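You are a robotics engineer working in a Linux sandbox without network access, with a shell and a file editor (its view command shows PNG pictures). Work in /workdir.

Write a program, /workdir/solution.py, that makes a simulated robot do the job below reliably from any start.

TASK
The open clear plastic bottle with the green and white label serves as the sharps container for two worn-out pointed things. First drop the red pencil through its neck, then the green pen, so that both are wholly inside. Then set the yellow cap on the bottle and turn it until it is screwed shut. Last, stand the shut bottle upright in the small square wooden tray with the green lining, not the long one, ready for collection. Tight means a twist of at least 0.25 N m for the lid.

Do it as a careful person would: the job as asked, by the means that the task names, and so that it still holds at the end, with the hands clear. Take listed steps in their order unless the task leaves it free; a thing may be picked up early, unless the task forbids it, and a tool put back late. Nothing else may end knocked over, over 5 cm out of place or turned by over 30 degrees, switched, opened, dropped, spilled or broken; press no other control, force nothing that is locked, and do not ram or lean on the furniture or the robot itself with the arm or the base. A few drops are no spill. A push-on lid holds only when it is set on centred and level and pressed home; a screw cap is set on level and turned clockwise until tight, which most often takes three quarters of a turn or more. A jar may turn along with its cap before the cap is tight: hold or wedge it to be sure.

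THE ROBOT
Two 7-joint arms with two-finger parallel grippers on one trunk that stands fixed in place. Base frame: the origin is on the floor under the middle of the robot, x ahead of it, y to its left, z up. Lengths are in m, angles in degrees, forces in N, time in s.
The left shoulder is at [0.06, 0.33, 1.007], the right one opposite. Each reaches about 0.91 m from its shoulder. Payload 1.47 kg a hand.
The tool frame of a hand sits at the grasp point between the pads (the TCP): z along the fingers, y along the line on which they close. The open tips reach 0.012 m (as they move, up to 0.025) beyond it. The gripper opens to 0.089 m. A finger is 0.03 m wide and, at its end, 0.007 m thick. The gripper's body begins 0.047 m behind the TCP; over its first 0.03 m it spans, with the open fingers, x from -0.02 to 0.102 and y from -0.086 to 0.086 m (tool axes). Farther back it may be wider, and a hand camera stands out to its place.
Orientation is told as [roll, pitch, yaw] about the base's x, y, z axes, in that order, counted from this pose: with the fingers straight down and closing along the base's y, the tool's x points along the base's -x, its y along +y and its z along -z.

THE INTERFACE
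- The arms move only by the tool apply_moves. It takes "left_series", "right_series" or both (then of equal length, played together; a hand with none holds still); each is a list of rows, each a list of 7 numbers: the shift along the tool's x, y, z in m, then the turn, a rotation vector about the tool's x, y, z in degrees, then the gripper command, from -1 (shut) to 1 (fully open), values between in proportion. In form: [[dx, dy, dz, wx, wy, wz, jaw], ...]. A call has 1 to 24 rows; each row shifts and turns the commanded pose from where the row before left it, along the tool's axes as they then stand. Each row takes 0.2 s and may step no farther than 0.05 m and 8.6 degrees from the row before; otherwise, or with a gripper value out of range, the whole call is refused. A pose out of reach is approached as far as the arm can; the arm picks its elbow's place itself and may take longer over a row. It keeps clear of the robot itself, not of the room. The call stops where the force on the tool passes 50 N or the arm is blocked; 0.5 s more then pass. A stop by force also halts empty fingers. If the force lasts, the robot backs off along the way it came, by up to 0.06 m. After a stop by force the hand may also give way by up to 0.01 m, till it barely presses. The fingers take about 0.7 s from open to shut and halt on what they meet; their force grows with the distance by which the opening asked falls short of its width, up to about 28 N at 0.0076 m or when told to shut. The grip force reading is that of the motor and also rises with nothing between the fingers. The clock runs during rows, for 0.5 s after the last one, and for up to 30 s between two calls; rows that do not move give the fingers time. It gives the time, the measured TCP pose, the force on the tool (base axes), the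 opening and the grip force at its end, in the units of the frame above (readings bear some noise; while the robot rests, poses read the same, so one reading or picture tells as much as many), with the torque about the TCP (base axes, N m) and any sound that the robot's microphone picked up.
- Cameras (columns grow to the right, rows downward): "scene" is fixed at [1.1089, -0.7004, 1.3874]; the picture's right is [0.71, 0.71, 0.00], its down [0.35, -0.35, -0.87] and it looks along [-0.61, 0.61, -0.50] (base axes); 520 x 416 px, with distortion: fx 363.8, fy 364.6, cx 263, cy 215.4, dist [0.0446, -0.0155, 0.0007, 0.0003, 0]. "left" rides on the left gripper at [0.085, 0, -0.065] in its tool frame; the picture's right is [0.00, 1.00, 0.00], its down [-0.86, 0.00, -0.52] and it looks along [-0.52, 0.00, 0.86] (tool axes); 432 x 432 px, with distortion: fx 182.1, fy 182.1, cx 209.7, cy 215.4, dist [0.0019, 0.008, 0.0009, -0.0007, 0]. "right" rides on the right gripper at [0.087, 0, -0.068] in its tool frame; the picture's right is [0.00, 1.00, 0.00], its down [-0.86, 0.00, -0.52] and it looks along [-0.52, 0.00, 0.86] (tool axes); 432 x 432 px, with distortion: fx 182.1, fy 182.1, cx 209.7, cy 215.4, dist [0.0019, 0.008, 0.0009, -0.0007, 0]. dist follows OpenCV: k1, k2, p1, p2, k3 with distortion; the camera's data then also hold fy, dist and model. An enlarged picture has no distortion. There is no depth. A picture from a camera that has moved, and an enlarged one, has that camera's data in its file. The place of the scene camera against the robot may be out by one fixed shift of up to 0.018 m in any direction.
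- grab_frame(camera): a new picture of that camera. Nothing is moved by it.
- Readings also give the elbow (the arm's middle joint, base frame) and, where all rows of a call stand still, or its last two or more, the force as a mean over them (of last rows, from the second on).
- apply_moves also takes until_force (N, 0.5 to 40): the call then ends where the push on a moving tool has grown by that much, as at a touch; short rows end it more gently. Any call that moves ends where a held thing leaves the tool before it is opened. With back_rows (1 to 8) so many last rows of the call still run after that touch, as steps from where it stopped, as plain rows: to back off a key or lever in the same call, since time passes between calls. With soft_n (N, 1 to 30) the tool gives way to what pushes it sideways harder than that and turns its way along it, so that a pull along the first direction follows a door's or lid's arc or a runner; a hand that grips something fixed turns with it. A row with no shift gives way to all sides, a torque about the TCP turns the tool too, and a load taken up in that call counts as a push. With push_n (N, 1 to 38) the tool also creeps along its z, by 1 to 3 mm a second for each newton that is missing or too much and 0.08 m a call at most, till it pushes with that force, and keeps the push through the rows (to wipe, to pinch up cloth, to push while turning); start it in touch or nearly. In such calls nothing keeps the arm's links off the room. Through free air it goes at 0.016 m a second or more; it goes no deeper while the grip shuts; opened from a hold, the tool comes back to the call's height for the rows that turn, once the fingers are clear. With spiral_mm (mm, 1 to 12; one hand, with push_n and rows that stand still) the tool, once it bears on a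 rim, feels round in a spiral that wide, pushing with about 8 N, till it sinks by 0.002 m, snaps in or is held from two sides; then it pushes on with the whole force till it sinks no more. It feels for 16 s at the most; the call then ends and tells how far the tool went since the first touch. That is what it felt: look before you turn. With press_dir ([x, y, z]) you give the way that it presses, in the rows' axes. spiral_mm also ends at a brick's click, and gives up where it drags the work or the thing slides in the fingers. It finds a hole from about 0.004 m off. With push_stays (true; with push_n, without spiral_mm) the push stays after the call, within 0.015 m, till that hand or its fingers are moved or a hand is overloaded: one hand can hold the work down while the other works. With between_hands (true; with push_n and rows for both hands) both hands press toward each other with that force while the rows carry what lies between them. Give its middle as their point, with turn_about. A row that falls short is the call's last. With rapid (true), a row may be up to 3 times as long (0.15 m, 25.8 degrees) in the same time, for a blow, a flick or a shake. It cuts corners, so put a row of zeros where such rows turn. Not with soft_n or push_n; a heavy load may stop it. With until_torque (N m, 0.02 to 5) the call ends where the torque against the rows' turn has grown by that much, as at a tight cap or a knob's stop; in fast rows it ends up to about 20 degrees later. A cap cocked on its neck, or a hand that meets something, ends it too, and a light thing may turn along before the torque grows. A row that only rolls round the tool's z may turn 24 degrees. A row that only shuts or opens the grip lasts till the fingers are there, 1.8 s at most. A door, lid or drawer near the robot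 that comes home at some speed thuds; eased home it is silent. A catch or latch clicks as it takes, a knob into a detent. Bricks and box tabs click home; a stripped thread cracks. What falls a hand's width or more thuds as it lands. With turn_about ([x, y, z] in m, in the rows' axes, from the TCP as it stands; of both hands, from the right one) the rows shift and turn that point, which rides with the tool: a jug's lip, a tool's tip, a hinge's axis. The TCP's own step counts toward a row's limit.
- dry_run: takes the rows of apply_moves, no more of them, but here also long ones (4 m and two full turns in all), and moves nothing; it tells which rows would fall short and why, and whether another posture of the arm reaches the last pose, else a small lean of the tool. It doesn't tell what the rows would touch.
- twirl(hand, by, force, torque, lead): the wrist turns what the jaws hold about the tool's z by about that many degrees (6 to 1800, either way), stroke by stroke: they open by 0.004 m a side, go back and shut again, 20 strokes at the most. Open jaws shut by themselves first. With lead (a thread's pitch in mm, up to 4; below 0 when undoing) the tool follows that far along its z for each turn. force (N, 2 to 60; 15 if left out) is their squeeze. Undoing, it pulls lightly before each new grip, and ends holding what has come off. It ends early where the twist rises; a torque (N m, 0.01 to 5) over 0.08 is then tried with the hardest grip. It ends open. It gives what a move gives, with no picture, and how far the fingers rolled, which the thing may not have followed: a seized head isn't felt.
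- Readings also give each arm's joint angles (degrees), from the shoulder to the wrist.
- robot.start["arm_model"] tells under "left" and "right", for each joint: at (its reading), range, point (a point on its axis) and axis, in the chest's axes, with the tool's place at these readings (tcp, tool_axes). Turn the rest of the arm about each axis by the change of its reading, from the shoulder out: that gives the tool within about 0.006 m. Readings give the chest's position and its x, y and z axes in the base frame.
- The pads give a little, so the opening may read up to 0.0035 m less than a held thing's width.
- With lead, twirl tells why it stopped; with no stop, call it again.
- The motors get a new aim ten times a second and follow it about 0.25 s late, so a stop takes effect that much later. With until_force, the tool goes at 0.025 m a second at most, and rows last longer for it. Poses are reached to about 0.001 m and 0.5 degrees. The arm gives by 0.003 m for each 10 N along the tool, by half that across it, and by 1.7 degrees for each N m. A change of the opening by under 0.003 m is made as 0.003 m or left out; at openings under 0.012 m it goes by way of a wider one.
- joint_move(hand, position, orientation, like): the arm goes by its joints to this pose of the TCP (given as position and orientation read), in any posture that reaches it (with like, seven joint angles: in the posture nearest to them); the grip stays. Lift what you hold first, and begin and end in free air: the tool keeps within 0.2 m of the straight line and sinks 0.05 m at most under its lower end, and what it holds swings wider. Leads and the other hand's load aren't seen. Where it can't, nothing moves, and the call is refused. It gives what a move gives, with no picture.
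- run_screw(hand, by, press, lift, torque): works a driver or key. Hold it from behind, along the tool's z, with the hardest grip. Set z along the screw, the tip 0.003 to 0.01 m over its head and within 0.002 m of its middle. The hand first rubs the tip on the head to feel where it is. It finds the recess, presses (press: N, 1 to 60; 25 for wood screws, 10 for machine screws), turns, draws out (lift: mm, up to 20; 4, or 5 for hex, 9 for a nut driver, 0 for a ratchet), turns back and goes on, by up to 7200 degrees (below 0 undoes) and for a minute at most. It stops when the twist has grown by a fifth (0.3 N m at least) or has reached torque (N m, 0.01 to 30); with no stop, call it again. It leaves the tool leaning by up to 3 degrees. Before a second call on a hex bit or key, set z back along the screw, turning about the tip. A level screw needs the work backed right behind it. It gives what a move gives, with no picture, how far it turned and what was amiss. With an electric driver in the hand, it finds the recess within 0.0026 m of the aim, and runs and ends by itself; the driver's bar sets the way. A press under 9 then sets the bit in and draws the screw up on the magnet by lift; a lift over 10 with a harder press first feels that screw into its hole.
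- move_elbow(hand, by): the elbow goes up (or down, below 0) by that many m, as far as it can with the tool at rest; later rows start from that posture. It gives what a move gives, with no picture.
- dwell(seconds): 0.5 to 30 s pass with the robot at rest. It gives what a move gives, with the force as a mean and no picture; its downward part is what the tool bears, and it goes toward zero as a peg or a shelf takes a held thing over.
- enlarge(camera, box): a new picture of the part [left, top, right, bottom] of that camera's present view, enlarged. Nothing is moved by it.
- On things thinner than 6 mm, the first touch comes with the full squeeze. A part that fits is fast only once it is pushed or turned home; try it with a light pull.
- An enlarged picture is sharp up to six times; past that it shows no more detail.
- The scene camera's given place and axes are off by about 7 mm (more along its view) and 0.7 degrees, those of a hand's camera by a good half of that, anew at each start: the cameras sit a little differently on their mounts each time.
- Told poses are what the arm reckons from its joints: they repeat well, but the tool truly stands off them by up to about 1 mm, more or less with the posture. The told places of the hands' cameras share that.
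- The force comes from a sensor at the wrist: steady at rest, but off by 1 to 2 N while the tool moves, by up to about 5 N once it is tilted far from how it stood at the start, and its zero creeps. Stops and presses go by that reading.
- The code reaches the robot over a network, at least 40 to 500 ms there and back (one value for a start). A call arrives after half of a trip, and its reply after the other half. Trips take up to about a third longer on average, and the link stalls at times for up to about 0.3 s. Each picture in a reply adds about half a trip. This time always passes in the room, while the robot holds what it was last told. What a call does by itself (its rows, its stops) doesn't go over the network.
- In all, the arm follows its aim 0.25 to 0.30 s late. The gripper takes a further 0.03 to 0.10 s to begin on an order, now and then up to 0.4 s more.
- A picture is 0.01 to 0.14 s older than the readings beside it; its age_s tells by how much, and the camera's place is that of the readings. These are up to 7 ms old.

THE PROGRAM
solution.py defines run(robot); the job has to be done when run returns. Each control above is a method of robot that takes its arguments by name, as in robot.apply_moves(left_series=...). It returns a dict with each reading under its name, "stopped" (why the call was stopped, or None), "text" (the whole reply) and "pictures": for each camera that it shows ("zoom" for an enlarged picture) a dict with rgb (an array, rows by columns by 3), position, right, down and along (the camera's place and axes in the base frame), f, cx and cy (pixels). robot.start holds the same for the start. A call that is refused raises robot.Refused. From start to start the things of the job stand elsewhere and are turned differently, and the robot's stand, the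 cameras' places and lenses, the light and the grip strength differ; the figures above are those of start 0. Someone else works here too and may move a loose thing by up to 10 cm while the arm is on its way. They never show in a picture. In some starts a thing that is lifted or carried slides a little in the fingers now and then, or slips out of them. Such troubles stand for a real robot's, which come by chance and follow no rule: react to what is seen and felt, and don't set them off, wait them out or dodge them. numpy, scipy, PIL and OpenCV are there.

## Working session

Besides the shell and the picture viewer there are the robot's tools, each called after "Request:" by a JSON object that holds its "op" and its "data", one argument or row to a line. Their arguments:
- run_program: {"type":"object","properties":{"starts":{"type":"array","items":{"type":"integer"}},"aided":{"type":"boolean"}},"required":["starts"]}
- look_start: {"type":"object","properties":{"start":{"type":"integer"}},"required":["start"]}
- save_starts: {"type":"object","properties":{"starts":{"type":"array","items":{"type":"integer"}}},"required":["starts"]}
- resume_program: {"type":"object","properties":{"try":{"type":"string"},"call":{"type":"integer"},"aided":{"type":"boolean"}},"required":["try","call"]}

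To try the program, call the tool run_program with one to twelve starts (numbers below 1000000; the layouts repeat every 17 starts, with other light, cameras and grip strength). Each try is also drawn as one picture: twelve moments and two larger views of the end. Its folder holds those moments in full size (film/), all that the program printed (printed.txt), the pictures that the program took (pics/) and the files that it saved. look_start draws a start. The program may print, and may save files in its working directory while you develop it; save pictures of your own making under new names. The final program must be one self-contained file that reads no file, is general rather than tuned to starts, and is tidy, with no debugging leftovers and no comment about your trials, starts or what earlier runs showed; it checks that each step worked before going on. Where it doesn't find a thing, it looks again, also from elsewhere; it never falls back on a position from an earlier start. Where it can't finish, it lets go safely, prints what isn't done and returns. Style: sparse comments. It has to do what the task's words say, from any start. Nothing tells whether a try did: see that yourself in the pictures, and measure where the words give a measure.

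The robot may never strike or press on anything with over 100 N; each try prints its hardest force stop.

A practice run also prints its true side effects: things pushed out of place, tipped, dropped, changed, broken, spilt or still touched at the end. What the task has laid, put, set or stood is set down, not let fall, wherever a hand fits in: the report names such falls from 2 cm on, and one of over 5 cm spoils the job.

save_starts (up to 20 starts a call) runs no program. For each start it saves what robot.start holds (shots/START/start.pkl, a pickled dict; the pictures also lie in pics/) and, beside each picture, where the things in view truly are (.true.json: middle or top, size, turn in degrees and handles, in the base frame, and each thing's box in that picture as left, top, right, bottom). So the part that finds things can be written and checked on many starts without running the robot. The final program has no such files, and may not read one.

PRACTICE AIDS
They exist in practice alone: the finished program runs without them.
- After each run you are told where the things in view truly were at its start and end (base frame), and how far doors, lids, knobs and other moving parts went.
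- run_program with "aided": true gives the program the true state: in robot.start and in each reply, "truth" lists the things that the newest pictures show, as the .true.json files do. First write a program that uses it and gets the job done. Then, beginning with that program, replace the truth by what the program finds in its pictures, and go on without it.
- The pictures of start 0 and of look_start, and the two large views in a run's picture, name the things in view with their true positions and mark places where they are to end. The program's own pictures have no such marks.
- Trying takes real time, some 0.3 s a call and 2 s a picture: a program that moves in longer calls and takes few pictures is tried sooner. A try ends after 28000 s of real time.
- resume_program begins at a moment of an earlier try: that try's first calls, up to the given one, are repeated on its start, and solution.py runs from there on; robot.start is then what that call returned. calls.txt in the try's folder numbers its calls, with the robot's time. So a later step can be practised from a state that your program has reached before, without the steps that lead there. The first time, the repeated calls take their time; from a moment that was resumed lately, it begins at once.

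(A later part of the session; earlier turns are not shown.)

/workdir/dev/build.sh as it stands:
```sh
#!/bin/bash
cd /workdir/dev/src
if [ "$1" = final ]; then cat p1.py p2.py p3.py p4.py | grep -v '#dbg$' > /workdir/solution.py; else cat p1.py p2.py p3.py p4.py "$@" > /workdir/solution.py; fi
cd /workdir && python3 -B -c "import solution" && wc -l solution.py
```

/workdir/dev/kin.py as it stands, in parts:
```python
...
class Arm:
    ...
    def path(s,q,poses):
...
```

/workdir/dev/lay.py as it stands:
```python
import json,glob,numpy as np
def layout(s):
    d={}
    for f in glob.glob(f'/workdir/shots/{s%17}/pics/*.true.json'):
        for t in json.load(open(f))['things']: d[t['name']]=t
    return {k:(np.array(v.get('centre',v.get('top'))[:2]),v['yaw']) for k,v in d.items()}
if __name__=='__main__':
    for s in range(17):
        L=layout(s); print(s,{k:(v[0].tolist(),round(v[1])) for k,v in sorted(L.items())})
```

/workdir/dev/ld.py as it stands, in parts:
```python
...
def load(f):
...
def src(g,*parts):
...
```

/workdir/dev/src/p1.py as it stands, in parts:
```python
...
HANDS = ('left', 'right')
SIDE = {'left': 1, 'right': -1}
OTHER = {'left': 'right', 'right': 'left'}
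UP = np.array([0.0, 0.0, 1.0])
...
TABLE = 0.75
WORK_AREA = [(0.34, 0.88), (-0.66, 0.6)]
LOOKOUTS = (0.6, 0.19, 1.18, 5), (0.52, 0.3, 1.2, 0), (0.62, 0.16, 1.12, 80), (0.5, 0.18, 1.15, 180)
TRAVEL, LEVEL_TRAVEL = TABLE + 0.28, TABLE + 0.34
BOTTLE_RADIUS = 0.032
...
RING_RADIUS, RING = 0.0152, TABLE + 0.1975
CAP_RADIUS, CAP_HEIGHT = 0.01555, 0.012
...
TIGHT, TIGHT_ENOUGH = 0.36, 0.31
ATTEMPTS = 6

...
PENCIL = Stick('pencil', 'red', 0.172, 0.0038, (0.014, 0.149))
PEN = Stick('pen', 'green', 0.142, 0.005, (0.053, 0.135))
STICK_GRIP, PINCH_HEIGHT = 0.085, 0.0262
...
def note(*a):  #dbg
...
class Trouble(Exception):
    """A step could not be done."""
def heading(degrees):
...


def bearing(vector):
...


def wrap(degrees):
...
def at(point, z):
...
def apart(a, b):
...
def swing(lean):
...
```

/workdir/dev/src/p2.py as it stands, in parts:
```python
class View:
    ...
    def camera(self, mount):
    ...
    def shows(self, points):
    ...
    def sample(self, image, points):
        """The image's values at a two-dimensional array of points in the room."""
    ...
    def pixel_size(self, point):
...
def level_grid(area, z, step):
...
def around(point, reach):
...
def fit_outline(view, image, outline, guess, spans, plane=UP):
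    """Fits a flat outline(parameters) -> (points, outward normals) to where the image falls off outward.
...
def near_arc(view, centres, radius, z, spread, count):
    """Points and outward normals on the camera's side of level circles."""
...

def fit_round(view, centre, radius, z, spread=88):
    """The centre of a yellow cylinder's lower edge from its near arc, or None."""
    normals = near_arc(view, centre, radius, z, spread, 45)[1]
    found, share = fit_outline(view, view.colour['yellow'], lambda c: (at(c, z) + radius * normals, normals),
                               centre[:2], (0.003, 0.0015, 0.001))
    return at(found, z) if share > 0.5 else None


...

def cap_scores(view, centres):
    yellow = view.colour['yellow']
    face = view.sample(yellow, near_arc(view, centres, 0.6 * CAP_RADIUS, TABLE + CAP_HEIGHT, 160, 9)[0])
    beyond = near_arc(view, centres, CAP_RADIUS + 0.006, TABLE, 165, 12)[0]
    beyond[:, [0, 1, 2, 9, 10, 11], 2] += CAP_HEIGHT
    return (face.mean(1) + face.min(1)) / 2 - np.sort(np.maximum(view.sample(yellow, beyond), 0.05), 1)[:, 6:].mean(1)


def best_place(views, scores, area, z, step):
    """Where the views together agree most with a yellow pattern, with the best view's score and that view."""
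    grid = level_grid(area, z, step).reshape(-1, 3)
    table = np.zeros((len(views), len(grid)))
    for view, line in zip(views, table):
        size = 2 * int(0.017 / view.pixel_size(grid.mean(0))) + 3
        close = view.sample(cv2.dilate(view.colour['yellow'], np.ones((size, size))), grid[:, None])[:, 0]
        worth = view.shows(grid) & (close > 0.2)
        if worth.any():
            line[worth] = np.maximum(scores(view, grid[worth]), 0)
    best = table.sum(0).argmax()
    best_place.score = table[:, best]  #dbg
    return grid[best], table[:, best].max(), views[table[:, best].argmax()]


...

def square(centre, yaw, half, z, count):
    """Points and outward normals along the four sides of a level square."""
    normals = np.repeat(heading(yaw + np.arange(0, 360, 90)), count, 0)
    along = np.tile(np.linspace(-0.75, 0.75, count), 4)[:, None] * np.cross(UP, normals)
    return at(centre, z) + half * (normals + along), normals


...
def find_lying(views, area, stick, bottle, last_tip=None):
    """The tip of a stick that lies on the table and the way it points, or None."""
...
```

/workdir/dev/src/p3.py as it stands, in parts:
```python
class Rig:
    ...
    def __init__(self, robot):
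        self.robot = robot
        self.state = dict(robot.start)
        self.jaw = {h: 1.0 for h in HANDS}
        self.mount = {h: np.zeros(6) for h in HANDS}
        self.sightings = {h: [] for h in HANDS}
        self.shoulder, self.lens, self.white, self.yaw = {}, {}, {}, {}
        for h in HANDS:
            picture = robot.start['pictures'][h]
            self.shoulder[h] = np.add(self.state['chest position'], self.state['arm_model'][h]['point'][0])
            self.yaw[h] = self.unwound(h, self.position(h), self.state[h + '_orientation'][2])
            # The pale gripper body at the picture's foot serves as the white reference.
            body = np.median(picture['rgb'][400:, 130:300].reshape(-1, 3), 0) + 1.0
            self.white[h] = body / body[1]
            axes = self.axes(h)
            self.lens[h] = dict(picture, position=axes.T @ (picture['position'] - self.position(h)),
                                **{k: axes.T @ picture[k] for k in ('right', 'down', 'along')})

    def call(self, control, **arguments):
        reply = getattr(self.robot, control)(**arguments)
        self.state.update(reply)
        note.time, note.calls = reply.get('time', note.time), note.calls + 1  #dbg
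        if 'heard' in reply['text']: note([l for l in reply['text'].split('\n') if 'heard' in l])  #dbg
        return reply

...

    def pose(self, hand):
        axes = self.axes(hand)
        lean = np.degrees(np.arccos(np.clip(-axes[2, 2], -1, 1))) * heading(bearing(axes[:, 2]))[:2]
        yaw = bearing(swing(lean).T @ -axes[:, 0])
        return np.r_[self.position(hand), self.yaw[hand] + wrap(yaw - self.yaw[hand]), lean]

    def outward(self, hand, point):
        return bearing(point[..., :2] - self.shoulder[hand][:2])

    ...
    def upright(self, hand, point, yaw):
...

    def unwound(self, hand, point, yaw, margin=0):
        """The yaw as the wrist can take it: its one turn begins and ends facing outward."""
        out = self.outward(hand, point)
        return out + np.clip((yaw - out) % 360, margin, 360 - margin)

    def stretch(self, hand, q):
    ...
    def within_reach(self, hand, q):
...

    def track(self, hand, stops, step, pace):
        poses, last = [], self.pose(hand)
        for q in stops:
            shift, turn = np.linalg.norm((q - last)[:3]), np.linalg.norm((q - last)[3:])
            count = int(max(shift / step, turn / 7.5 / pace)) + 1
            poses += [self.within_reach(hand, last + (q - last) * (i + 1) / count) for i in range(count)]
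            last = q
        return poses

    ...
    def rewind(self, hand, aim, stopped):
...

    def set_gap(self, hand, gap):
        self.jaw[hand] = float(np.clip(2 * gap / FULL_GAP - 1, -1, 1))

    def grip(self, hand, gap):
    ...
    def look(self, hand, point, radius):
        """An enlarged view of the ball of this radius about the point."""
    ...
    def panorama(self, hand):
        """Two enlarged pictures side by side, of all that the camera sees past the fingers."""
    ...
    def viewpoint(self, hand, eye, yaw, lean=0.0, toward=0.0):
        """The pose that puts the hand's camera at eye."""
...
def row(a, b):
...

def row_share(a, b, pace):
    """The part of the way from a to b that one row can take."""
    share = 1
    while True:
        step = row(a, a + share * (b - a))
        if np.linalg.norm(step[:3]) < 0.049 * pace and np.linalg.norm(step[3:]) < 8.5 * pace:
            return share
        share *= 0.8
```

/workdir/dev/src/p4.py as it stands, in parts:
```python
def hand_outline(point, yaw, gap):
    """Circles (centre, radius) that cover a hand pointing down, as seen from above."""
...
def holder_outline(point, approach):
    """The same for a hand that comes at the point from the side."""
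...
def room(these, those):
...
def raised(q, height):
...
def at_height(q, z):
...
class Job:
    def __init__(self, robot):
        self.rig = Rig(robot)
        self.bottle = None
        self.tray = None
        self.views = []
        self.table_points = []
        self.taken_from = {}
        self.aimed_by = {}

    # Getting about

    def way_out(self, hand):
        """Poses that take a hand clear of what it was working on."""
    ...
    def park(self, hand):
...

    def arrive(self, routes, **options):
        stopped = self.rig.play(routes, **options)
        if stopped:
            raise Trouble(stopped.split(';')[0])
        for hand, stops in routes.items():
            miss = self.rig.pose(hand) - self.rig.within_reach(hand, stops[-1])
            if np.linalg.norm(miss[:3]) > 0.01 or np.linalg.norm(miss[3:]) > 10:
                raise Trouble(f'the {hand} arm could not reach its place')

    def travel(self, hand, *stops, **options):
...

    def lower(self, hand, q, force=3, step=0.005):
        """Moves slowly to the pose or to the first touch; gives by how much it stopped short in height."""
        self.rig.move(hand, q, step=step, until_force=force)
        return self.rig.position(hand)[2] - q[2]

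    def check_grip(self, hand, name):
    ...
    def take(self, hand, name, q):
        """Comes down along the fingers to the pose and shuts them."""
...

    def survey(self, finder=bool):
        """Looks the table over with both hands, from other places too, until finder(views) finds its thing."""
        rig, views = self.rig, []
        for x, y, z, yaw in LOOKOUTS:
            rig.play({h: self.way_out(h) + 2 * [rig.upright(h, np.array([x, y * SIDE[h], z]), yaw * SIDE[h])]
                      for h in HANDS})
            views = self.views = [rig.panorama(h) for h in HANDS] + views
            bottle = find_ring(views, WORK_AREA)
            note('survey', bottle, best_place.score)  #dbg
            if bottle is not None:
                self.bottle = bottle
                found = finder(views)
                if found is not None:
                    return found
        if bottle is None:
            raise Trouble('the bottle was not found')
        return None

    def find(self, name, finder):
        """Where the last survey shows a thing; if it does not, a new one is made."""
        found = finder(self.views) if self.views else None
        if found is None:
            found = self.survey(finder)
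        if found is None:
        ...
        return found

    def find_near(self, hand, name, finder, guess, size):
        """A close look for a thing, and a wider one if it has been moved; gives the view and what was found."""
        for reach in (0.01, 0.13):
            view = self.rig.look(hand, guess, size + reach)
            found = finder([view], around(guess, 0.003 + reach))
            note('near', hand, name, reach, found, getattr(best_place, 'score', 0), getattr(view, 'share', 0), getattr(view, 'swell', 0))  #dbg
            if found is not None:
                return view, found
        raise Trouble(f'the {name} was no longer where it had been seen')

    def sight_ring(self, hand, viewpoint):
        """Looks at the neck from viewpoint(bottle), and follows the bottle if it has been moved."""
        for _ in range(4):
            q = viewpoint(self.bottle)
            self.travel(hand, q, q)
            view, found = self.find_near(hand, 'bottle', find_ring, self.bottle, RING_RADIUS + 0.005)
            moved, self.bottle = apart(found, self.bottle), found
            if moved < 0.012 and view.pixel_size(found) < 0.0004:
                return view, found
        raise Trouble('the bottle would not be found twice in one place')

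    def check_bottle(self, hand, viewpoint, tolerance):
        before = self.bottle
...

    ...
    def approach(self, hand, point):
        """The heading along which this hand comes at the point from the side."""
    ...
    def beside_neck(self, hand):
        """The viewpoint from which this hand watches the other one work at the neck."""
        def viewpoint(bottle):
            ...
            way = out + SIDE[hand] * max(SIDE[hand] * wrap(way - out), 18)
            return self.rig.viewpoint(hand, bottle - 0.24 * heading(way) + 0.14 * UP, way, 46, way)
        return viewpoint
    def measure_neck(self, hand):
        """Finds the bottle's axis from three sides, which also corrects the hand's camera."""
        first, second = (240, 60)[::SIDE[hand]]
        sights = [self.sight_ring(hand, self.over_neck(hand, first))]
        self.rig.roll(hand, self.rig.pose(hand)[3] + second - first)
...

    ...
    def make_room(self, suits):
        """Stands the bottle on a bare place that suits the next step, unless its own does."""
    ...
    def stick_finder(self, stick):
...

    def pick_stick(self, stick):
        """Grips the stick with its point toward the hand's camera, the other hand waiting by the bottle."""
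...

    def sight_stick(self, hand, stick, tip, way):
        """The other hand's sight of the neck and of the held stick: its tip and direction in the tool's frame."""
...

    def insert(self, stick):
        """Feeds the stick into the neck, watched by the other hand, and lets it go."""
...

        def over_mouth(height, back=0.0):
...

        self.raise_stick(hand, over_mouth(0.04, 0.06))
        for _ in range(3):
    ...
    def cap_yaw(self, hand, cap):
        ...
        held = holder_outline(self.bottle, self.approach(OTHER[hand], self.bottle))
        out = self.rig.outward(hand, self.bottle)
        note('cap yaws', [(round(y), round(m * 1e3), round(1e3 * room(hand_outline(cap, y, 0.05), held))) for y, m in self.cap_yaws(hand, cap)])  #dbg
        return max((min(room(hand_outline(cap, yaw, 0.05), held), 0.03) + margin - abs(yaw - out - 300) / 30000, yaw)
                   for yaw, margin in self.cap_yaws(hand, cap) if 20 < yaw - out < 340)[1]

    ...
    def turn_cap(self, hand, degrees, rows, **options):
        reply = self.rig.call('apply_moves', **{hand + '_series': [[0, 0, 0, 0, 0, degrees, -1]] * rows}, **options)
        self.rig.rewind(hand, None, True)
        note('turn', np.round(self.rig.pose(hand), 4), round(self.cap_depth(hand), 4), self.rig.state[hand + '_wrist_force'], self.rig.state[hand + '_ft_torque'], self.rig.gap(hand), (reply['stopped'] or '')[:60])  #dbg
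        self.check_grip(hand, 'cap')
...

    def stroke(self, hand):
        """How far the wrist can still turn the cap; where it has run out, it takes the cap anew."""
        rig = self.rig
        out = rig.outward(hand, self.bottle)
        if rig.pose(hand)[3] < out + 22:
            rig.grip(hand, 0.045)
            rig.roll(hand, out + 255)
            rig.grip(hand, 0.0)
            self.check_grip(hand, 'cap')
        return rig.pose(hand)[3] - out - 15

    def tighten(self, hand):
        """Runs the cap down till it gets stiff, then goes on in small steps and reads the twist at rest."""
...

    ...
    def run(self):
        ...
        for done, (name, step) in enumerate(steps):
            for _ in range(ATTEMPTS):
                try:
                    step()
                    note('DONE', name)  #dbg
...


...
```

```bash
cd /workdir && cp dev/src/p4.py dev/p4_v2.py && cp dev/src/p3.py dev/p3_v2.py && python3 - <<'E'
def sub(path, pairs):
    s=open(path).read()
    for a,b in pairs:
        assert s.count(a)==1,(path,a,s.count(a))
        s=s.replace(a,b)
    open(path,'w').write(s)
def between(path,a,b,new):
    s=open(path).read(); i=s.index(a); j=s.index(b,i) if b else len(s)
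    open(path,'w').write(s[:i]+new+s[j:])

sub('dev/src/p1.py',[("ATTEMPTS = 6","ATTEMPTS = 10"),
 ("WORK_AREA = [(0.34, 0.88), (-0.66, 0.6)]\n","WORK_AREA = [(0.34, 0.88), (-0.66, 0.6)]\nMID_TABLE = [(0.55, 0.64), (-0.46, 0.47)]\n")])

P='dev/src/p2.py'
between(P,"def fit_round(","def cap_scores(",'''def fit_round(view, centre, radius, z, spread=88, slack=0.003):
    """The centre of a yellow cylinder's lower edge from its near arc, or None."""
    normals = near_arc(view, centre, radius, z, spread, 45)[1]
    found, share = fit_outline(view, view.colour['yellow'], lambda c: (at(c, z) + radius * normals, normals),
                               centre[:2], (slack, slack / 2, 0.0015, 0.001))
    return at(found, z) if share > 0.5 else None


def ring_scores(view, centres, spared):
    """How well a ring shows at these places; so many fifths of its arc may have something yellow behind them."""
    yellow = view.colour['yellow']
    band = view.sample(yellow, near_arc(view, centres, RING_RADIUS - 0.0005, RING + 0.002, 100, 20)[0])
    beyond = view.sample(yellow, near_arc(view, centres, RING_RADIUS + 0.004, RING - 0.001, 100, 20)[0])
    contrast = np.sort((band - np.maximum(beyond, 0.05)).reshape(-1, 5, 4).mean(2), 1)
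    return (contrast[:, spared:].mean(1) + contrast[:, spared]) / 2


''')
between(P,"def best_place(","def square(",'''def best_place(views, scores, least, area, z, step):
    """Where the views agree most with a yellow pattern and with each other: the best view and the place, or None."""
    grid = level_grid(area, z, step)
    table = np.zeros((len(views),) + grid.shape[:2])
    for view, sheet in zip(views, table):
        size = 2 * int(0.017 / view.pixel_size(grid.mean((0, 1)))) + 3
        close = view.sample(cv2.dilate(view.colour['yellow'], np.ones((size, size))), grid)
        worth = view.shows(grid) & (close > 0.2)
        if worth.any():
            sheet[worth] = np.maximum(scores(view, grid[worth]), 0)
    nearby = ndimage.maximum_filter(table, 2 * int(0.013 / step) + 1, axes=(1, 2))
    total = (1.2 * table + nearby.sum(0) - nearby) * (table > least)
    index, i, j = np.unravel_index(total.argmax(), total.shape)
    best_place.score = nearby[:, i, j], total.max(), (total * (apart(grid, grid[i, j]) > 0.04)).max()  #dbg
    return (views[index], grid[i, j]) if total.any() else None


def find_ring(views, area, spared=1):
    """The bottle's axis, from the yellow ring on its neck."""
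    found = best_place(views, lambda view, centres: ring_scores(view, centres, spared), 0.12, area, RING, 0.0015)
    return found and fit_round(*found, RING_RADIUS, RING)


def find_cap(views, area):
    found = best_place(views, cap_scores, 0.15, area, TABLE, 0.0025)
    return found and fit_round(*found, CAP_RADIUS, TABLE, slack=0.007)


''')

P='dev/src/p3.py'
sub(P,[("        self.shoulder, self.lens, self.white, self.yaw = {}, {}, {}, {}\n","        self.shoulder, self.lens, self.white = {}, {}, {}\n"),
("            self.yaw[h] = self.unwound(h, self.position(h), self.state[h + '_orientation'][2])\n",""),
("        if 'heard' in reply['text']","        if note.calls > 650: raise RuntimeError('too many calls')  #dbg\n        if 'heard' in reply['text']")])
between(P,"    def pose(self, hand):","    def outward(",'''    def wound(self, hand):
        """The last joint's angle, counted so that it falls as the hand turns clockwise."""
        return SIDE[hand] * self.state[hand + '_joint angles'][6]

    def pose(self, hand):
        axes, position = self.axes(hand), self.position(hand)
        lean = np.degrees(np.arccos(np.clip(-axes[2, 2], -1, 1))) * heading(bearing(axes[:, 2]))[:2]
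        rough = self.outward(hand, position) + 180 + self.wound(hand)
        return np.r_[position, rough + wrap(bearing(swing(lean).T @ -axes[:, 0]) - rough), lean]

''')
between(P,"    def track(","    def set_gap(",'''    def track(self, hand, stops, step):
        poses = [self.pose(hand)]
        for last, q in zip(poses + list(stops), stops):
            count = int(max(np.linalg.norm((q - last)[:3]) / step, np.linalg.norm((q - last)[3:]) / 7.5)) + 1
            for i in range(count):
                goal = self.within_reach(hand, last + (q - last) * (i + 1) / count)
                poses += split(poses[-1], goal)
        return poses[1:]

    def play(self, routes, step=0.04, **options):
        """Takes each hand through its poses; gives why it did not get to the end, if it did not."""
        tracks = {h: self.track(h, stops, step) for h, stops in routes.items()}
        total = max(map(len, tracks.values()))
        for first in range(0, total, 22):
            parts = {h: (t + t[-1:] * total)[first:min(first + 22, total)] for h, t in tracks.items()}
            rows = {}
            for h, part in parts.items():
                poses = [self.pose(h)] + split(self.pose(h), part[0]) + part[1:]
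                rows[h + '_series'] = [row(a, b) + [self.jaw[h]] for a, b in zip(poses, poses[1:])]
            longest = max(map(len, rows.values()))
            rows = {key: r + [[0] * 6 + r[0][6:]] * (longest - len(r)) for key, r in rows.items()}
            stopped = self.call('apply_moves', **rows, **options)['stopped']
            for h, part in parts.items(): note(f"move {h} {np.round(part[-1], 3).tolist()} rows {longest} miss {np.round((self.pose(h) - part[-1]) * [1e3, 1e3, 1e3, 1, 1, 1], 1).tolist()} j {np.round(self.state[h + '_joint angles']).astype(int).tolist()} {stopped or ''}")  #dbg
            if stopped:
                return stopped.split(';')[0]
            for h, part in parts.items():
                miss = self.pose(h) - part[-1]
                if np.linalg.norm(miss[:3]) > 0.01 or np.linalg.norm(miss[3:]) > 8:
                    note('SHORT', self.state['text'][:400])  #dbg
                    return f'the {h} arm could not reach its place'
        return None

    def move(self, hand, *stops, **options):
        return self.play({hand: stops}, **options)

    def roll(self, hand, yaw):
        """Turns the hand about its own axis."""
        by = self.pose(hand)[3] - yaw
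        count = int(abs(by) / 20) + 1
        self.call('apply_moves', **{hand + '_series': [[0, 0, 0, 0, 0, by / count, self.jaw[hand]]] * count})
        note('roll', hand, round(by), round(self.pose(hand)[3] - yaw, 1), self.state['stopped'] or '')  #dbg

''')
between(P,"def row_share(",None,'''def split(a, b):
    """Poses from a to b, each within one row of the last."""
    count = int(max(np.linalg.norm((b - a)[:3]) / 0.049, np.linalg.norm((b - a)[3:]) / 8.5)) + 1
    return [a + (b - a) * (i + 1) / count for i in range(count)]

''')
E
python3 -c "import scipy; print(scipy.__version__)"; python3 - <<'E'
import sys; sys.path.insert(0,'/workdir/dev')
from ld import *
g=globals(); src(g,'p1','p2','p3')
rng=np.random.default_rng(0); worst=0
for _ in range(20000):
    a=np.r_[0,0,0,rng.uniform(0,360),rng.uniform(0,95)*heading(rng.uniform(0,360))[:2]]
    d=rng.normal(size=3); d*=8.5/np.linalg.norm(d); b=a+np.r_[0,0,0,d]
    worst=max(worst,np.linalg.norm(row(a,b)[3:]))
print(worst)
E
```

```text
1.16.1
10.609710915884442
```

```bash
cd /workdir && python3 - <<'E'
def sub(path, pairs):
    s=open(path).read()
    for a,b in pairs:
        assert s.count(a)==1,(path,a,s.count(a))
        s=s.replace(a,b)
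    open(path,'w').write(s)
def between(path,a,b,new):
    s=open(path).read(); i=s.index(a); j=s.index(b,i) if b else len(s)
    open(path,'w').write(s[:i]+new+s[j:])
P='dev/src/p3.py'
between(P,"def split(",None,'''def split(a, b):
    """Poses from a to b, each within one row of the last."""
    step = row(a, b)
    if np.linalg.norm(step[:3]) < 0.049 and np.linalg.norm(step[3:]) < 8.5:
        return [b]
    return split(a, (a + b) / 2) + split((a + b) / 2, b)

''')
sub(P,[("for first in range(0, total, 22):","for first in range(0, total, 20):"),("[first:min(first + 22, total)]","[first:min(first + 20, total)]")])

P='dev/src/p4.py'
sub(P,[("        self.aimed_by = {}\n","        self.aimed_by = {}\n        self.variant = 0\n")])
between(P,"    def arrive(","    def lower(",'''    def arrive(self, routes, **options):
        stopped = self.rig.play(routes, **options)
        if stopped:
            raise Trouble(stopped)

    def travel(self, hand, *stops, **options):
        self.arrive({hand: stops}, **options)

''')
between(P,"    def survey(","    def find(self",'''    def survey(self, finder=bool):
        """Looks the table over with both hands, from more and more places, until finder(views) finds its thing."""
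        rig, views, bottle = self.rig, [], None
        for x, y, z, yaw in LOOKOUTS:
            rig.play({h: self.way_out(h) + 2 * [rig.upright(h, np.array([x, y * SIDE[h], z]), yaw * SIDE[h])]
                      for h in HANDS})
            views = self.views = views + [rig.panorama(h) for h in HANDS]
            if len(views) < 4 + 2 * self.variant:
                continue
            bottle = find_ring(views, WORK_AREA, spared=0)
            note('survey', bottle, best_place.score)  #dbg
            if bottle is not None:
                self.bottle = bottle
                found = finder(views)
                if found is not None:
                    return found
        if bottle is None:
            raise Trouble('the bottle was not found')
        return None

''')
between(P,"    def find_near(","    def check_bottle(",'''    def find_near(self, hand, name, finder, guess, size):
        """A close look for a thing; gives the view and the thing's place."""
        for reach in (0.012, 0.028):
            view = self.rig.look(hand, guess, size + reach)
            found = finder([view], around(guess, reach))
            note('near', hand, name, reach, found, getattr(best_place, 'score', 0), getattr(view, 'share', 0), getattr(view, 'swell', 0))  #dbg
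            if found is not None:
                return view, found
        raise Trouble(f'the {name} was no longer where it had been seen')

    def sight_ring(self, hand, viewpoint):
        """Looks at the neck from viewpoint(bottle); gives the view and the ring's middle."""
        for _ in range(3):
            q = viewpoint(self.bottle)
            self.travel(hand, q, q)
            view, found = self.find_near(hand, 'bottle', find_ring, self.bottle, RING_RADIUS + 0.004)
            moved, self.bottle = apart(found, self.bottle), found
            if moved < 0.011:
                return view, found
        raise Trouble('the bottle would not be found twice in one place')

''')
sub(P,[("bottle - 0.24 * heading(way) + 0.14 * UP, way, 46, way)","bottle - 0.24 * heading(way) + (0.14 + 0.015 * self.variant) * UP,\n                                      way, 46, way)"),
("        first, second = (240, 60)[::SIDE[hand]]\n","        first, second = np.add((240, 60)[::SIDE[hand]], 30 * self.variant)\n")])
between(P,"    def pick_stick(","    def sight_stick(",'''    def stick_grasp(self, hand, tip, way, near=None):
        """The pose that pinches a lying stick, with its point toward the hand's camera."""
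        point = at(tip - STICK_GRIP * way, TABLE + PINCH_HEIGHT)
        out, yaw = self.rig.outward(hand, point), bearing(way) + 180
        turned = (yaw - out) % 360 if near is None else near + wrap(yaw - near) - out
        return pose(point, out + np.clip(turned, 11, 349))

    def turning_pose(self, hand, q):
        """Where the hand can take a stick from this grasp, low over the table, with room to turn it; or None."""
        rig, bottle = self.rig, [(self.bottle, BOTTLE_RADIUS)]
        places = level_grid(MID_TABLE, q[2] + 0.03, 0.02).reshape(-1, 3)
        out = rig.outward(hand, places)
        yaws = out + np.clip(q[3] - out, 15, 345)
        shares = np.linspace(0, 1, 15)[:, None]
        path, turns = q[:3] + shares[..., None] * (places - q[:3]), q[3] + shares * (yaws - q[3])
        stick = [(path + along * heading(turns), 0.005) for along in (0.06, 0.09)]
        clear = room(hand_outline(path, turns, 0.01) + stick, bottle)
        suits = ((clear.min(0) > np.minimum(clear[0], 0.017) - 0.002) & (apart(places, self.bottle) > 0.16)
                 & (room(holder_outline(places, self.approach(hand, places)), bottle) > 0.02)
                 & (apart(places, rig.shoulder[hand]) < 0.68) & (SIDE[hand] * (places - self.bottle)[:, 1] > 0.03))
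        cost = apart(places, q) + apart(places, self.bottle) / 2 + np.abs(places[:, 0] - np.mean(MID_TABLE[0]))
        best = np.where(suits, cost, np.inf).argmin()
        return pose(places[best], yaws[best]) if suits[best] else None

    def stick_hand(self, tip, way):
        def awkward(hand):
            q, shoulder = self.stick_grasp(hand, tip, way), self.rig.shoulder[hand]
            beyond = max(apart(q, shoulder) - 0.705, apart(self.bottle, shoulder) - 0.87, 0)
            return beyond, self.turning_pose(hand, q) is None, hand == 'left'
        return min(HANDS, key=awkward)

    def pick_stick(self, stick):
        """Grips the stick, the other hand waiting by the bottle; gives the hand that holds it."""
        rig = self.rig
        tip, way = self.find(stick.name, self.stick_finder(stick))
        self.table_points += [tip, tip - stick.length * way]

        def suits(bottle, margin=0.01):
            return room(hand_outline(tip - STICK_GRIP * way, bearing(-way), 0.03), [(bottle, BOTTLE_RADIUS)]) > margin

        self.make_room(suits)
        hand = self.stick_hand(tip, way)
        watcher, q = OTHER[hand], self.stick_grasp(hand, tip, way)
        self.park(hand)
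        if rig.sightings[watcher]:
            self.sight_ring(watcher, self.beside_neck(watcher))
        else:
            self.measure_neck(watcher)
        rig.set_gap(hand, 0.03)
        self.travel(watcher, raised(rig.swung_aside(watcher, 30), 0.05))
        self.travel(hand, at_height(q, TRAVEL + 0.1), at_height(q, TRAVEL))
        for height, radius, tolerance in ((0.13, 0.2, 0.025), (0.045, 0.11, 0.015)):
            if not suits(self.bottle, 0):
                raise Trouble(f'the {stick.name} lies too near the bottle')
            self.travel(hand, raised(q, height))
            middle = tip - stick.length / 2 * way
            found = find_lying([rig.look(hand, middle, radius)], around(middle, 0.13), stick, self.bottle, tip)
            note('stick', stick.name, found, find_lying.dbg[:4])  #dbg
            if found is None or apart(found[0], tip) > tolerance or found[1] @ way < 0.97:
                raise Trouble(f'the {stick.name} was no longer where it had been seen')
            tip, way = found
            q = self.stick_grasp(hand, tip, way, near=q[3])
        self.take(hand, stick.name, q)
        return hand

    def raise_stick(self, hand, stick, goal):
        """Takes the stick to the goal, where it hangs point down.

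        Until then only the fingers' very tips bear it, so it is turned low over the middle of the table.
        """
        rig, watcher = self.rig, OTHER[hand]
        held = rig.pose(hand)
        q = self.turning_pose(hand, held)
        if q is None:
            q = at_height(held, TRAVEL)
        self.travel(hand, at_height(held, q[2]), q, step=0.03)
        toward = self.approach(hand, q)
        level = pose(q[:3] + 0.1 * UP, rig.unwound(hand, q, toward), 90, toward)
        rig.roll(hand, level[3])
        self.check_grip(hand, stick.name)
        self.travel(hand, level)
        self.arrive({hand: [at_height(level, max(goal[2], level[2])), goal, goal],
                     watcher: [self.beside_neck(watcher)(self.bottle)]})

''')
sub(P,[("self.raise_stick(hand, over_mouth(0.04, 0.06))","self.raise_stick(hand, stick, over_mouth(0.04, 0.06))"),
("        self.rig.rewind(hand, None, True)\n",""),
("abs(yaw - out - 300) / 30000, yaw)","abs(yaw - liked) / 30000, yaw)"),
("        out = self.rig.outward(hand, self.bottle)\n        note('cap yaws'","        out = self.rig.outward(hand, self.bottle)\n        liked = out + 300 - 80 * self.variant\n        note('cap yaws'"),
("            for _ in range(ATTEMPTS):\n                try:\n","            for attempt in range(ATTEMPTS):\n                # Each new attempt looks from somewhat other places.\n                self.variant = attempt % 3\n                try:\n")])
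between(P,"    def stroke(","    def tighten(",'''    def stroke(self, hand):
        """How far the wrist can still turn the cap; where it has run out, it takes the cap anew."""
        rig = self.rig
        if rig.wound(hand) < -160:
            rig.grip(hand, 0.045)
            rig.roll(hand, rig.pose(hand)[3] + 230)
            rig.grip(hand, 0.0)
            self.check_grip(hand, 'cap')
        return rig.wound(hand) + 167

''')
sub('dev/src/p3.py',[("    def unwound(self, hand, point, yaw, margin=0):","    def unwound(self, hand, point, yaw):"),
("        return out + np.clip((yaw - out) % 360, margin, 360 - margin)\n",'''        return out + (yaw - out) % 360

    def swung_aside(self, hand, degrees):
        """The hand's pose, turned about its shoulder and away from the other hand."""
        q, shoulder = self.pose(hand), self.shoulder[hand]
        turn = Rotation.from_euler('z', SIDE[hand] * degrees, degrees=True).as_matrix()
        return np.r_[shoulder + turn @ (q[:3] - shoulder), q[3] + SIDE[hand] * degrees, turn[:2, :2] @ q[4:]]
''')])
E
dev/build.sh; cat > dev/t9.py <<'E'
import sys,re,pickle; sys.path.insert(0,'dev')
from ld import *
g=globals(); src(g,'p1','p2','p3','p4')
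class R: start=pickle.load(open('/workdir/shots/0/start.pkl','rb'))
job=Job(R); print(job.rig.pose('left'),job.rig.pose('right'))
import subprocess
for s in range(17):
    L=layout(s); job.bottle=at(L['water bottle'][0],RING); o=f"{s} b{L['water bottle'][0]}"
    for st in (PENCIL,PEN):
        if st.name not in L: o+=' ?'; continue
        c,y=L[st.name]; way=heading(float(y)); tip=at(c,TABLE)+way*st.length/2
        h=job.stick_hand(tip,way); q=job.stick_grasp(h,tip,way); t=job.turning_pose(h,q)
        o+=f" | {h} {q[:2]} {q[3]:.0f} -> "+('None' if t is None else f"{t[:2]} {t[3]:.0f}")
    print(o)
E
python3 dev/t9.py
```

```text
1179 solution.py
[ 0.3601  0.1541  1.1982 -0.0001  0.1    -0.1   ] [  0.3585  -0.1578   1.2323 359.9      0.1     -0.0002]
0 b[0.489 0.134] | right [ 0.4464 -0.2971] 245 -> [ 0.59 -0.22] 245 | right [ 0.6165 -0.4949] -6 -> [ 0.59 -0.46] 1
1 b[ 0.522 -0.064] | right [0.6371 0.021 ] 95 -> [ 0.61 -0.2 ] 95 | right [ 0.4484 -0.4547] 237 -> [ 0.59 -0.38] 237
2 b[ 0.636 -0.135] | left [0.6171 0.0315] 29 -> [0.61 0.04] 29 | right [ 0.6184 -0.3386] 284 -> [ 0.61 -0.34] 284
3 b[0.671 0.021] | right [ 0.4529 -0.108 ] 274 -> [ 0.59 -0.12] 274 | right [ 0.5246 -0.3611] 345 -> [ 0.59 -0.32] 345
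4 b[0.536 0.136] | right [ 0.6368 -0.1024] 216 -> [ 0.61 -0.08] 216 | right [ 0.5254 -0.1918] 280 -> [ 0.59 -0.16] 280
5 b[ 0.636 -0.034] | right [ 0.5637 -0.175 ] 288 -> [ 0.57 -0.18] 288 | right [ 0.6049 -0.4901] 45 -> [ 0.59 -0.46] 45
6 b[0.624 0.058] | right [ 0.5862 -0.139 ] 259 -> [ 0.59 -0.14] 259 | right [ 0.7108 -0.1811] 95 -> [ 0.61 -0.12] 95
7 b[0.524 0.022] | right [ 0.6498 -0.118 ] 280 -> [ 0.61 -0.12] 280 | right [ 0.5642 -0.4211] 129 -> [ 0.59 -0.4 ] 129
8 b[ 0.68  -0.008] | right [ 0.5345 -0.0112] 237 -> [ 0.55 -0.12] 237 | right [ 0.5949 -0.1243] 367 -> [ 0.59 -0.16] 363
9 b[0.575 0.104] | right [ 0.5484 -0.1868] 51 -> [ 0.59 -0.16] 51 | right [ 0.544  -0.0905] 362 -> [ 0.59 -0.06] 362
10 b[ 0.551 -0.07 ] | right [ 0.6681 -0.165 ] 266 -> [ 0.61 -0.22] 266 | right [ 0.5106 -0.3169] 163 -> [ 0.59 -0.28] 163
11 b[ 0.563 -0.049] | left [ 0.634 -0.03 ] 271 -> [0.63 0.1 ] 271 | right [ 0.6444 -0.5124] 194 -> [ 0.61 -0.46] 194
12 b[0.612 0.02 ] | right [ 0.6007 -0.117 ] 75 -> [ 0.59 -0.14] 75 | right [ 0.722 -0.128] 266 -> [ 0.61 -0.14] 266
13 b[ 0.613 -0.138] | right [ 0.5142 -0.291 ] 103 -> [ 0.59 -0.3 ] 103 | right [ 0.6478 -0.3446] 143 -> [ 0.61 -0.32] 143
14 b[0.732 0.171] | right [ 0.5527 -0.076 ] 72 -> [ 0.59 -0.06] 72 | right [ 0.6259 -0.3093] 78 -> [ 0.61 -0.3 ] 78
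15 b[0.646 0.097] | right [ 0.632  -0.1078] 192 -> [ 0.61 -0.1 ] 192 | right [ 0.6129 -0.2873] 136 -> [ 0.61 -0.28] 136
16 b[0.598 0.025] | right [ 0.6842 -0.267 ] 256 -> [ 0.61 -0.22] 256 | right [ 0.5372 -0.1339] 231 -> [ 0.59 -0.14] 231
```

Request:
{"op": "run_program", "data": {
  "starts": [42,53,55,51,24,28]
}}

```text
start 42: the program ran to its end; ended at 297 s after 159 calls; force stops 0; side effects: none; picture: runs/014_start42/film.png
truly, at the start (base frame, m): pencil middle [0.534, -0.012, 0.754], turned 57.0 degrees; water bottle middle [0.68, -0.008, 0.856], turned -171.0 degrees; pen middle [0.581, -0.126, 0.755], turned -173.0 degrees; weighing tray top [0.572, 0.337, 0.755], turned 30.0 degrees
truly, at the end (base frame, m): pencil middle [0.576, 0.329, 0.845], turned 132.0 degrees; water bottle middle [0.574, 0.334, 0.861], turned -177.0 degrees; pen middle [0.564, 0.338, 0.828], turned 17.0 degrees; weighing tray top [0.572, 0.337, 0.755], turned 30.0 degrees; lid middle [0.574, 0.334, 0.965], turned 4.0 degrees; weighing tray middle [0.572, 0.337, 0.758], turned 30.0 degrees
truly, parts that move: clock rocker turns from -6 (shut) to 6 (open) degrees: -6 at the start, -6 to -6 on the way, -6 at the end; clock reset button slides from 0 (shut) to 3 (open) mm: -0 at the start, -0 to -0 on the way, -0 at the end; clock power switch slides from 0 (shut) to 14 (open) mm: 14 at the start, 14 to 14 on the way, 14 at the end; clock start button slides from 0 (shut) to 3 (open) mm: -0 at the start, -0 to -0 on the way, -0 at the end; clock minutes button slides from 0 (shut) to 3 (open) mm: -0 at the start, -0 to -0 on the way, -0 at the end; kitchen scale tare button slides from 0 (shut) to 2 (open) mm: -0 at the start, -0 to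 -0 on the way, -0 at the end; battery lid turns from 0 (shut) to 88 (open) degrees: -0 at the start, -0 to -0 on the way, -0 at the end; ink pad lid turns from 0 (shut) to 130 (open) degrees: -0 at the start, -0 to -0 on the way, -0 at the end

start 53: the program ran to its end; ended at 420 s after 235 calls; force stops 0; side effects: none; picture: runs/014_start53/film.png
truly, at the start (base frame, m): pencil middle [0.618, 0.032, 0.754], turned -151.0 degrees; water bottle middle [0.636, -0.135, 0.856], turned -13.0 degrees; pen middle [0.615, -0.325, 0.755], turned 104.0 degrees; weighing tray top [0.586, 0.314, 0.755], turned 156.0 degrees
truly, at the end (base frame, m): pencil middle [0.591, 0.321, 0.845], turned -88.0 degrees; water bottle middle [0.588, 0.315, 0.861], turned -15.0 degrees; pen middle [0.582, 0.318, 0.827], turned -86.0 degrees; weighing tray top [0.586, 0.314, 0.755], turned 156.0 degrees; lid middle [0.588, 0.315, 0.965], turned 9.0 degrees; weighing tray middle [0.586, 0.314, 0.758], turned 156.0 degrees
truly, parts that move: clock rocker turns from -6 (shut) to 6 (open) degrees: -6 at the start, -6 to -6 on the way, -6 at the end; clock minutes button slides from 0 (shut) to 3 (open) mm: -0 at the start, -0 to -0 on the way, -0 at the end; clock start button slides from 0 (shut) to 3 (open) mm: -0 at the start, -0 to -0 on the way, -0 at the end; clock reset button slides from 0 (shut) to 3 (open) mm: -0 at the start, -0 to -0 on the way, -0 at the end; battery lid turns from 0 (shut) to 88 (open) degrees: -0 at the start, -0 to -0 on the way, -0 at the end; battery lid catch slides from 0 (shut) to 9 (open) mm: 0 at the start, 0 to 0 on the way, 0 at the end; ink pad lid turns from 0 (shut) to 130 (open) degrees: -0 at the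 start, -0 to -0 on the way, -0 at the end; clock power switch slides from 0 (shut) to 14 (open) mm: 14 at the start, 14 to 14 on the way, 14 at the end
Could not drop the pencil in: the pencil is not in the fingers.
Could not drop the pen in: the pen was not seen in the fingers.

start 55: the program ran to its end; ended at 359 s after 189 calls; force stops 0; side effects: none; picture: runs/014_start55/film.png
truly, at the start (base frame, m): pencil middle [0.636, -0.103, 0.754], turned 36.0 degrees; water bottle middle [0.536, 0.136, 0.856], turned 36.0 degrees; pen middle [0.523, -0.178, 0.755], turned 100.0 degrees; weighing tray top [0.521, 0.304, 0.755], turned 10.0 degrees
truly, at the end (base frame, m): pencil middle [0.522, 0.311, 0.845], turned -141.0 degrees; water bottle middle [0.522, 0.305, 0.861], turned 36.0 degrees; pen middle [0.523, 0.296, 0.828], turned 55.0 degrees; weighing tray top [0.521, 0.304, 0.755], turned 10.0 degrees; lid middle [0.522, 0.304, 0.965], turned 7.0 degrees; weighing tray middle [0.521, 0.304, 0.758], turned 10.0 degrees
truly, parts that move: clock rocker turns from -6 (shut) to 6 (open) degrees: -6 at the start, -6 to -6 on the way, -6 at the end; clock start button slides from 0 (shut) to 3 (open) mm: -0 at the start, -0 to -0 on the way, -0 at the end; clock minutes button slides from 0 (shut) to 3 (open) mm: -0 at the start, -0 to -0 on the way, -0 at the end; clock reset button slides from 0 (shut) to 3 (open) mm: -0 at the start, -0 to -0 on the way, -0 at the end; battery lid turns from 0 (shut) to 88 (open) degrees: -0 at the start, -0 to -0 on the way, -0 at the end; clock power switch slides from 0 (shut) to 14 (open) mm: 14 at the start, 14 to 14 on the way, 14 at the end; battery lid catch slides from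 0 (shut) to 9 (open) mm: 0 at the start, 0 to 0 on the way, 0 at the end; kitchen scale tare button slides from 0 (shut) to 2 (open) mm: -0 at the start, -0 to -0 on the way, -0 at the end
Could not drop the pen in: the pen is not in the fingers.

start 51: the program ran to its end; ended at 322 s after 199 calls; force stops 0; side effects: none; picture: runs/014_start51/film.png
truly, at the start (base frame, m): pencil middle [0.446, -0.298, 0.754], turned 65.0 degrees; water bottle middle [0.489, 0.134, 0.856], turned 25.0 degrees; pen middle [0.603, -0.491, 0.755], turned 164.0 degrees; weighing tray top [0.626, 0.301, 0.755], turned -93.0 degrees
truly, at the end (base frame, m): pencil middle [0.631, 0.307, 0.843], turned 47.0 degrees; water bottle middle [0.626, 0.302, 0.861], turned 19.0 degrees; pen middle [0.633, 0.3, 0.828], turned 169.0 degrees; weighing tray top [0.626, 0.301, 0.755], turned -93.0 degrees; lid middle [0.626, 0.302, 0.965], turned 10.0 degrees; weighing tray middle [0.626, 0.301, 0.758], turned -93.0 degrees
truly, parts that move: clock rocker turns from -6 (shut) to 6 (open) degrees: -6 at the start, -6 to -6 on the way, -6 at the end; clock start button slides from 0 (shut) to 3 (open) mm: -0 at the start, -0 to -0 on the way, -0 at the end; clock minutes button slides from 0 (shut) to 3 (open) mm: -0 at the start, -0 to -0 on the way, -0 at the end; clock reset button slides from 0 (shut) to 3 (open) mm: -0 at the start, -0 to -0 on the way, -0 at the end; clock power switch slides from 0 (shut) to 14 (open) mm: 14 at the start, 14 to 14 on the way, 14 at the end; battery lid catch slides from 0 (shut) to 9 (open) mm: 0 at the start, 0 to 0 on the way, 0 at the end; battery lid turns from 0 (shut) to 88 (open) degrees: -0 at the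 start, -0 to -0 on the way, -0 at the end; ink pad lid turns from 0 (shut) to 130 (open) degrees: -0 at the start, -0 to -0 on the way, -0 at the end
Could not screw the cap on: stopped in row 5 (left hand): the held thing left the tool.

start 24: the program ran to its end; ended at 491 s after 273 calls; force stops 0; side effects: none; picture: runs/014_start24/film.png
truly, at the start (base frame, m): pencil middle [0.65, -0.119, 0.754], turned 100.0 degrees; water bottle middle [0.524, 0.022, 0.856], turned -62.0 degrees; pen middle [0.573, -0.432, 0.755], turned -51.0 degrees; weighing tray top [0.581, 0.299, 0.755], turned 8.0 degrees
truly, at the end (base frame, m): pencil middle [0.082, 0.136, 0.05], turned 138.0 degrees; water bottle middle [0.524, 0.022, 0.856], turned -62.0 degrees; pen middle [0.573, -0.432, 0.755], turned -51.0 degrees; weighing tray top [0.581, 0.299, 0.755], turned 8.0 degrees; weighing tray middle [0.581, 0.299, 0.758], turned 8.0 degrees
truly, parts that move: clock rocker turns from -6 (shut) to 6 (open) degrees: -6 at the start, -6 to -6 on the way, -6 at the end; clock start button slides from 0 (shut) to 3 (open) mm: -0 at the start, -0 to -0 on the way, -0 at the end; clock minutes button slides from 0 (shut) to 3 (open) mm: -0 at the start, -0 to -0 on the way, -0 at the end; clock reset button slides from 0 (shut) to 3 (open) mm: -0 at the start, -0 to -0 on the way, -0 at the end; clock power switch slides from 0 (shut) to 14 (open) mm: 14 at the start, 14 to 14 on the way, 14 at the end; battery lid turns from 0 (shut) to 88 (open) degrees: -0 at the start, -0 to -0 on the way, -0 at the end; battery lid catch slides from 0 (shut) to 9 (open) mm: 0 at the start, 0 to 0 on the way, 0 at the end
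Could not drop the pencil in: stopped in row 4 (right hand): the held thing left the tool.
Could not drop the pencil in: stopped in row 11 (right hand): the held thing left the tool.
Could not drop the pencil in: the pencil was not found.
Could not drop the pencil in: the pencil was not found.
Could not drop the pencil in: the pencil was not found.
Could not drop the pencil in: the pencil was not found.
Could not drop the pencil in: the pencil was not found.
Could not drop the pencil in: the pencil was not found.
Could not drop the pencil in: the pencil was not found.
Could not drop the pencil in: the pencil was not found.
Not done: drop the pencil in, drop the pen in, screw the cap on, stand the bottle in the tray.

start 28: the program ran to its end; ended at 629 s after 375 calls; force stops 0; side effects: none; picture: runs/014_start28/film.png
truly, at the start (base frame, m): pencil middle [0.634, -0.031, 0.754], turned 91.0 degrees; water bottle middle [0.563, -0.049, 0.856], turned 59.0 degrees; pen middle [0.658, -0.509, 0.755], turned 14.0 degrees; weighing tray top [0.639, 0.199, 0.755], turned 94.0 degrees
truly, at the end (base frame, m): pencil middle [0.643, 0.191, 0.845], turned 76.0 degrees; water bottle middle [0.642, 0.197, 0.861], turned 59.0 degrees; pen middle [0.636, 0.199, 0.828], turned 22.0 degrees; weighing tray top [0.639, 0.199, 0.755], turned 94.0 degrees; lid middle [0.642, 0.197, 0.965], turned 7.0 degrees
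truly, parts that move: clock rocker turns from -6 (shut) to 6 (open) degrees: -6 at the start, -6 to -6 on the way, -6 at the end; clock minutes button slides from 0 (shut) to 3 (open) mm: -0 at the start, -0 to -0 on the way, -0 at the end; clock start button slides from 0 (shut) to 3 (open) mm: -0 at the start, -0 to -0 on the way, -0 at the end; battery lid turns from 0 (shut) to 88 (open) degrees: -0 at the start, -0 to -0 on the way, -0 at the end; battery lid catch slides from 0 (shut) to 9 (open) mm: 0 at the start, 0 to 0 on the way, 0 at the end; ink pad lid turns from 0 (shut) to 130 (open) degrees: -0 at the start, -0 to -0 on the way, -0 at the end; clock reset button slides from 0 (shut) to 3 (open) mm: -0 at the start, -0 to -0 on the way, -0 at the end; clock power switch slides from 0 (shut) to 14 (open) mm: 14 at the start, 14 to 14 on the way, 14 at the end
Could not drop the pencil in: stopped in row 6 (right hand): the held thing left the tool.
Could not drop the pen in: stopped in row 5 (right hand): the held thing left the tool.
Could not drop the pen in: stopped in row 4 (right hand): the held thing left the tool.
Could not drop the pen in: the pen is not in the fingers.
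Could not drop the pen in: the pen is not in the fingers.
Could not drop the pen in: stopped in row 13 (right hand): the held thing left the tool.
```

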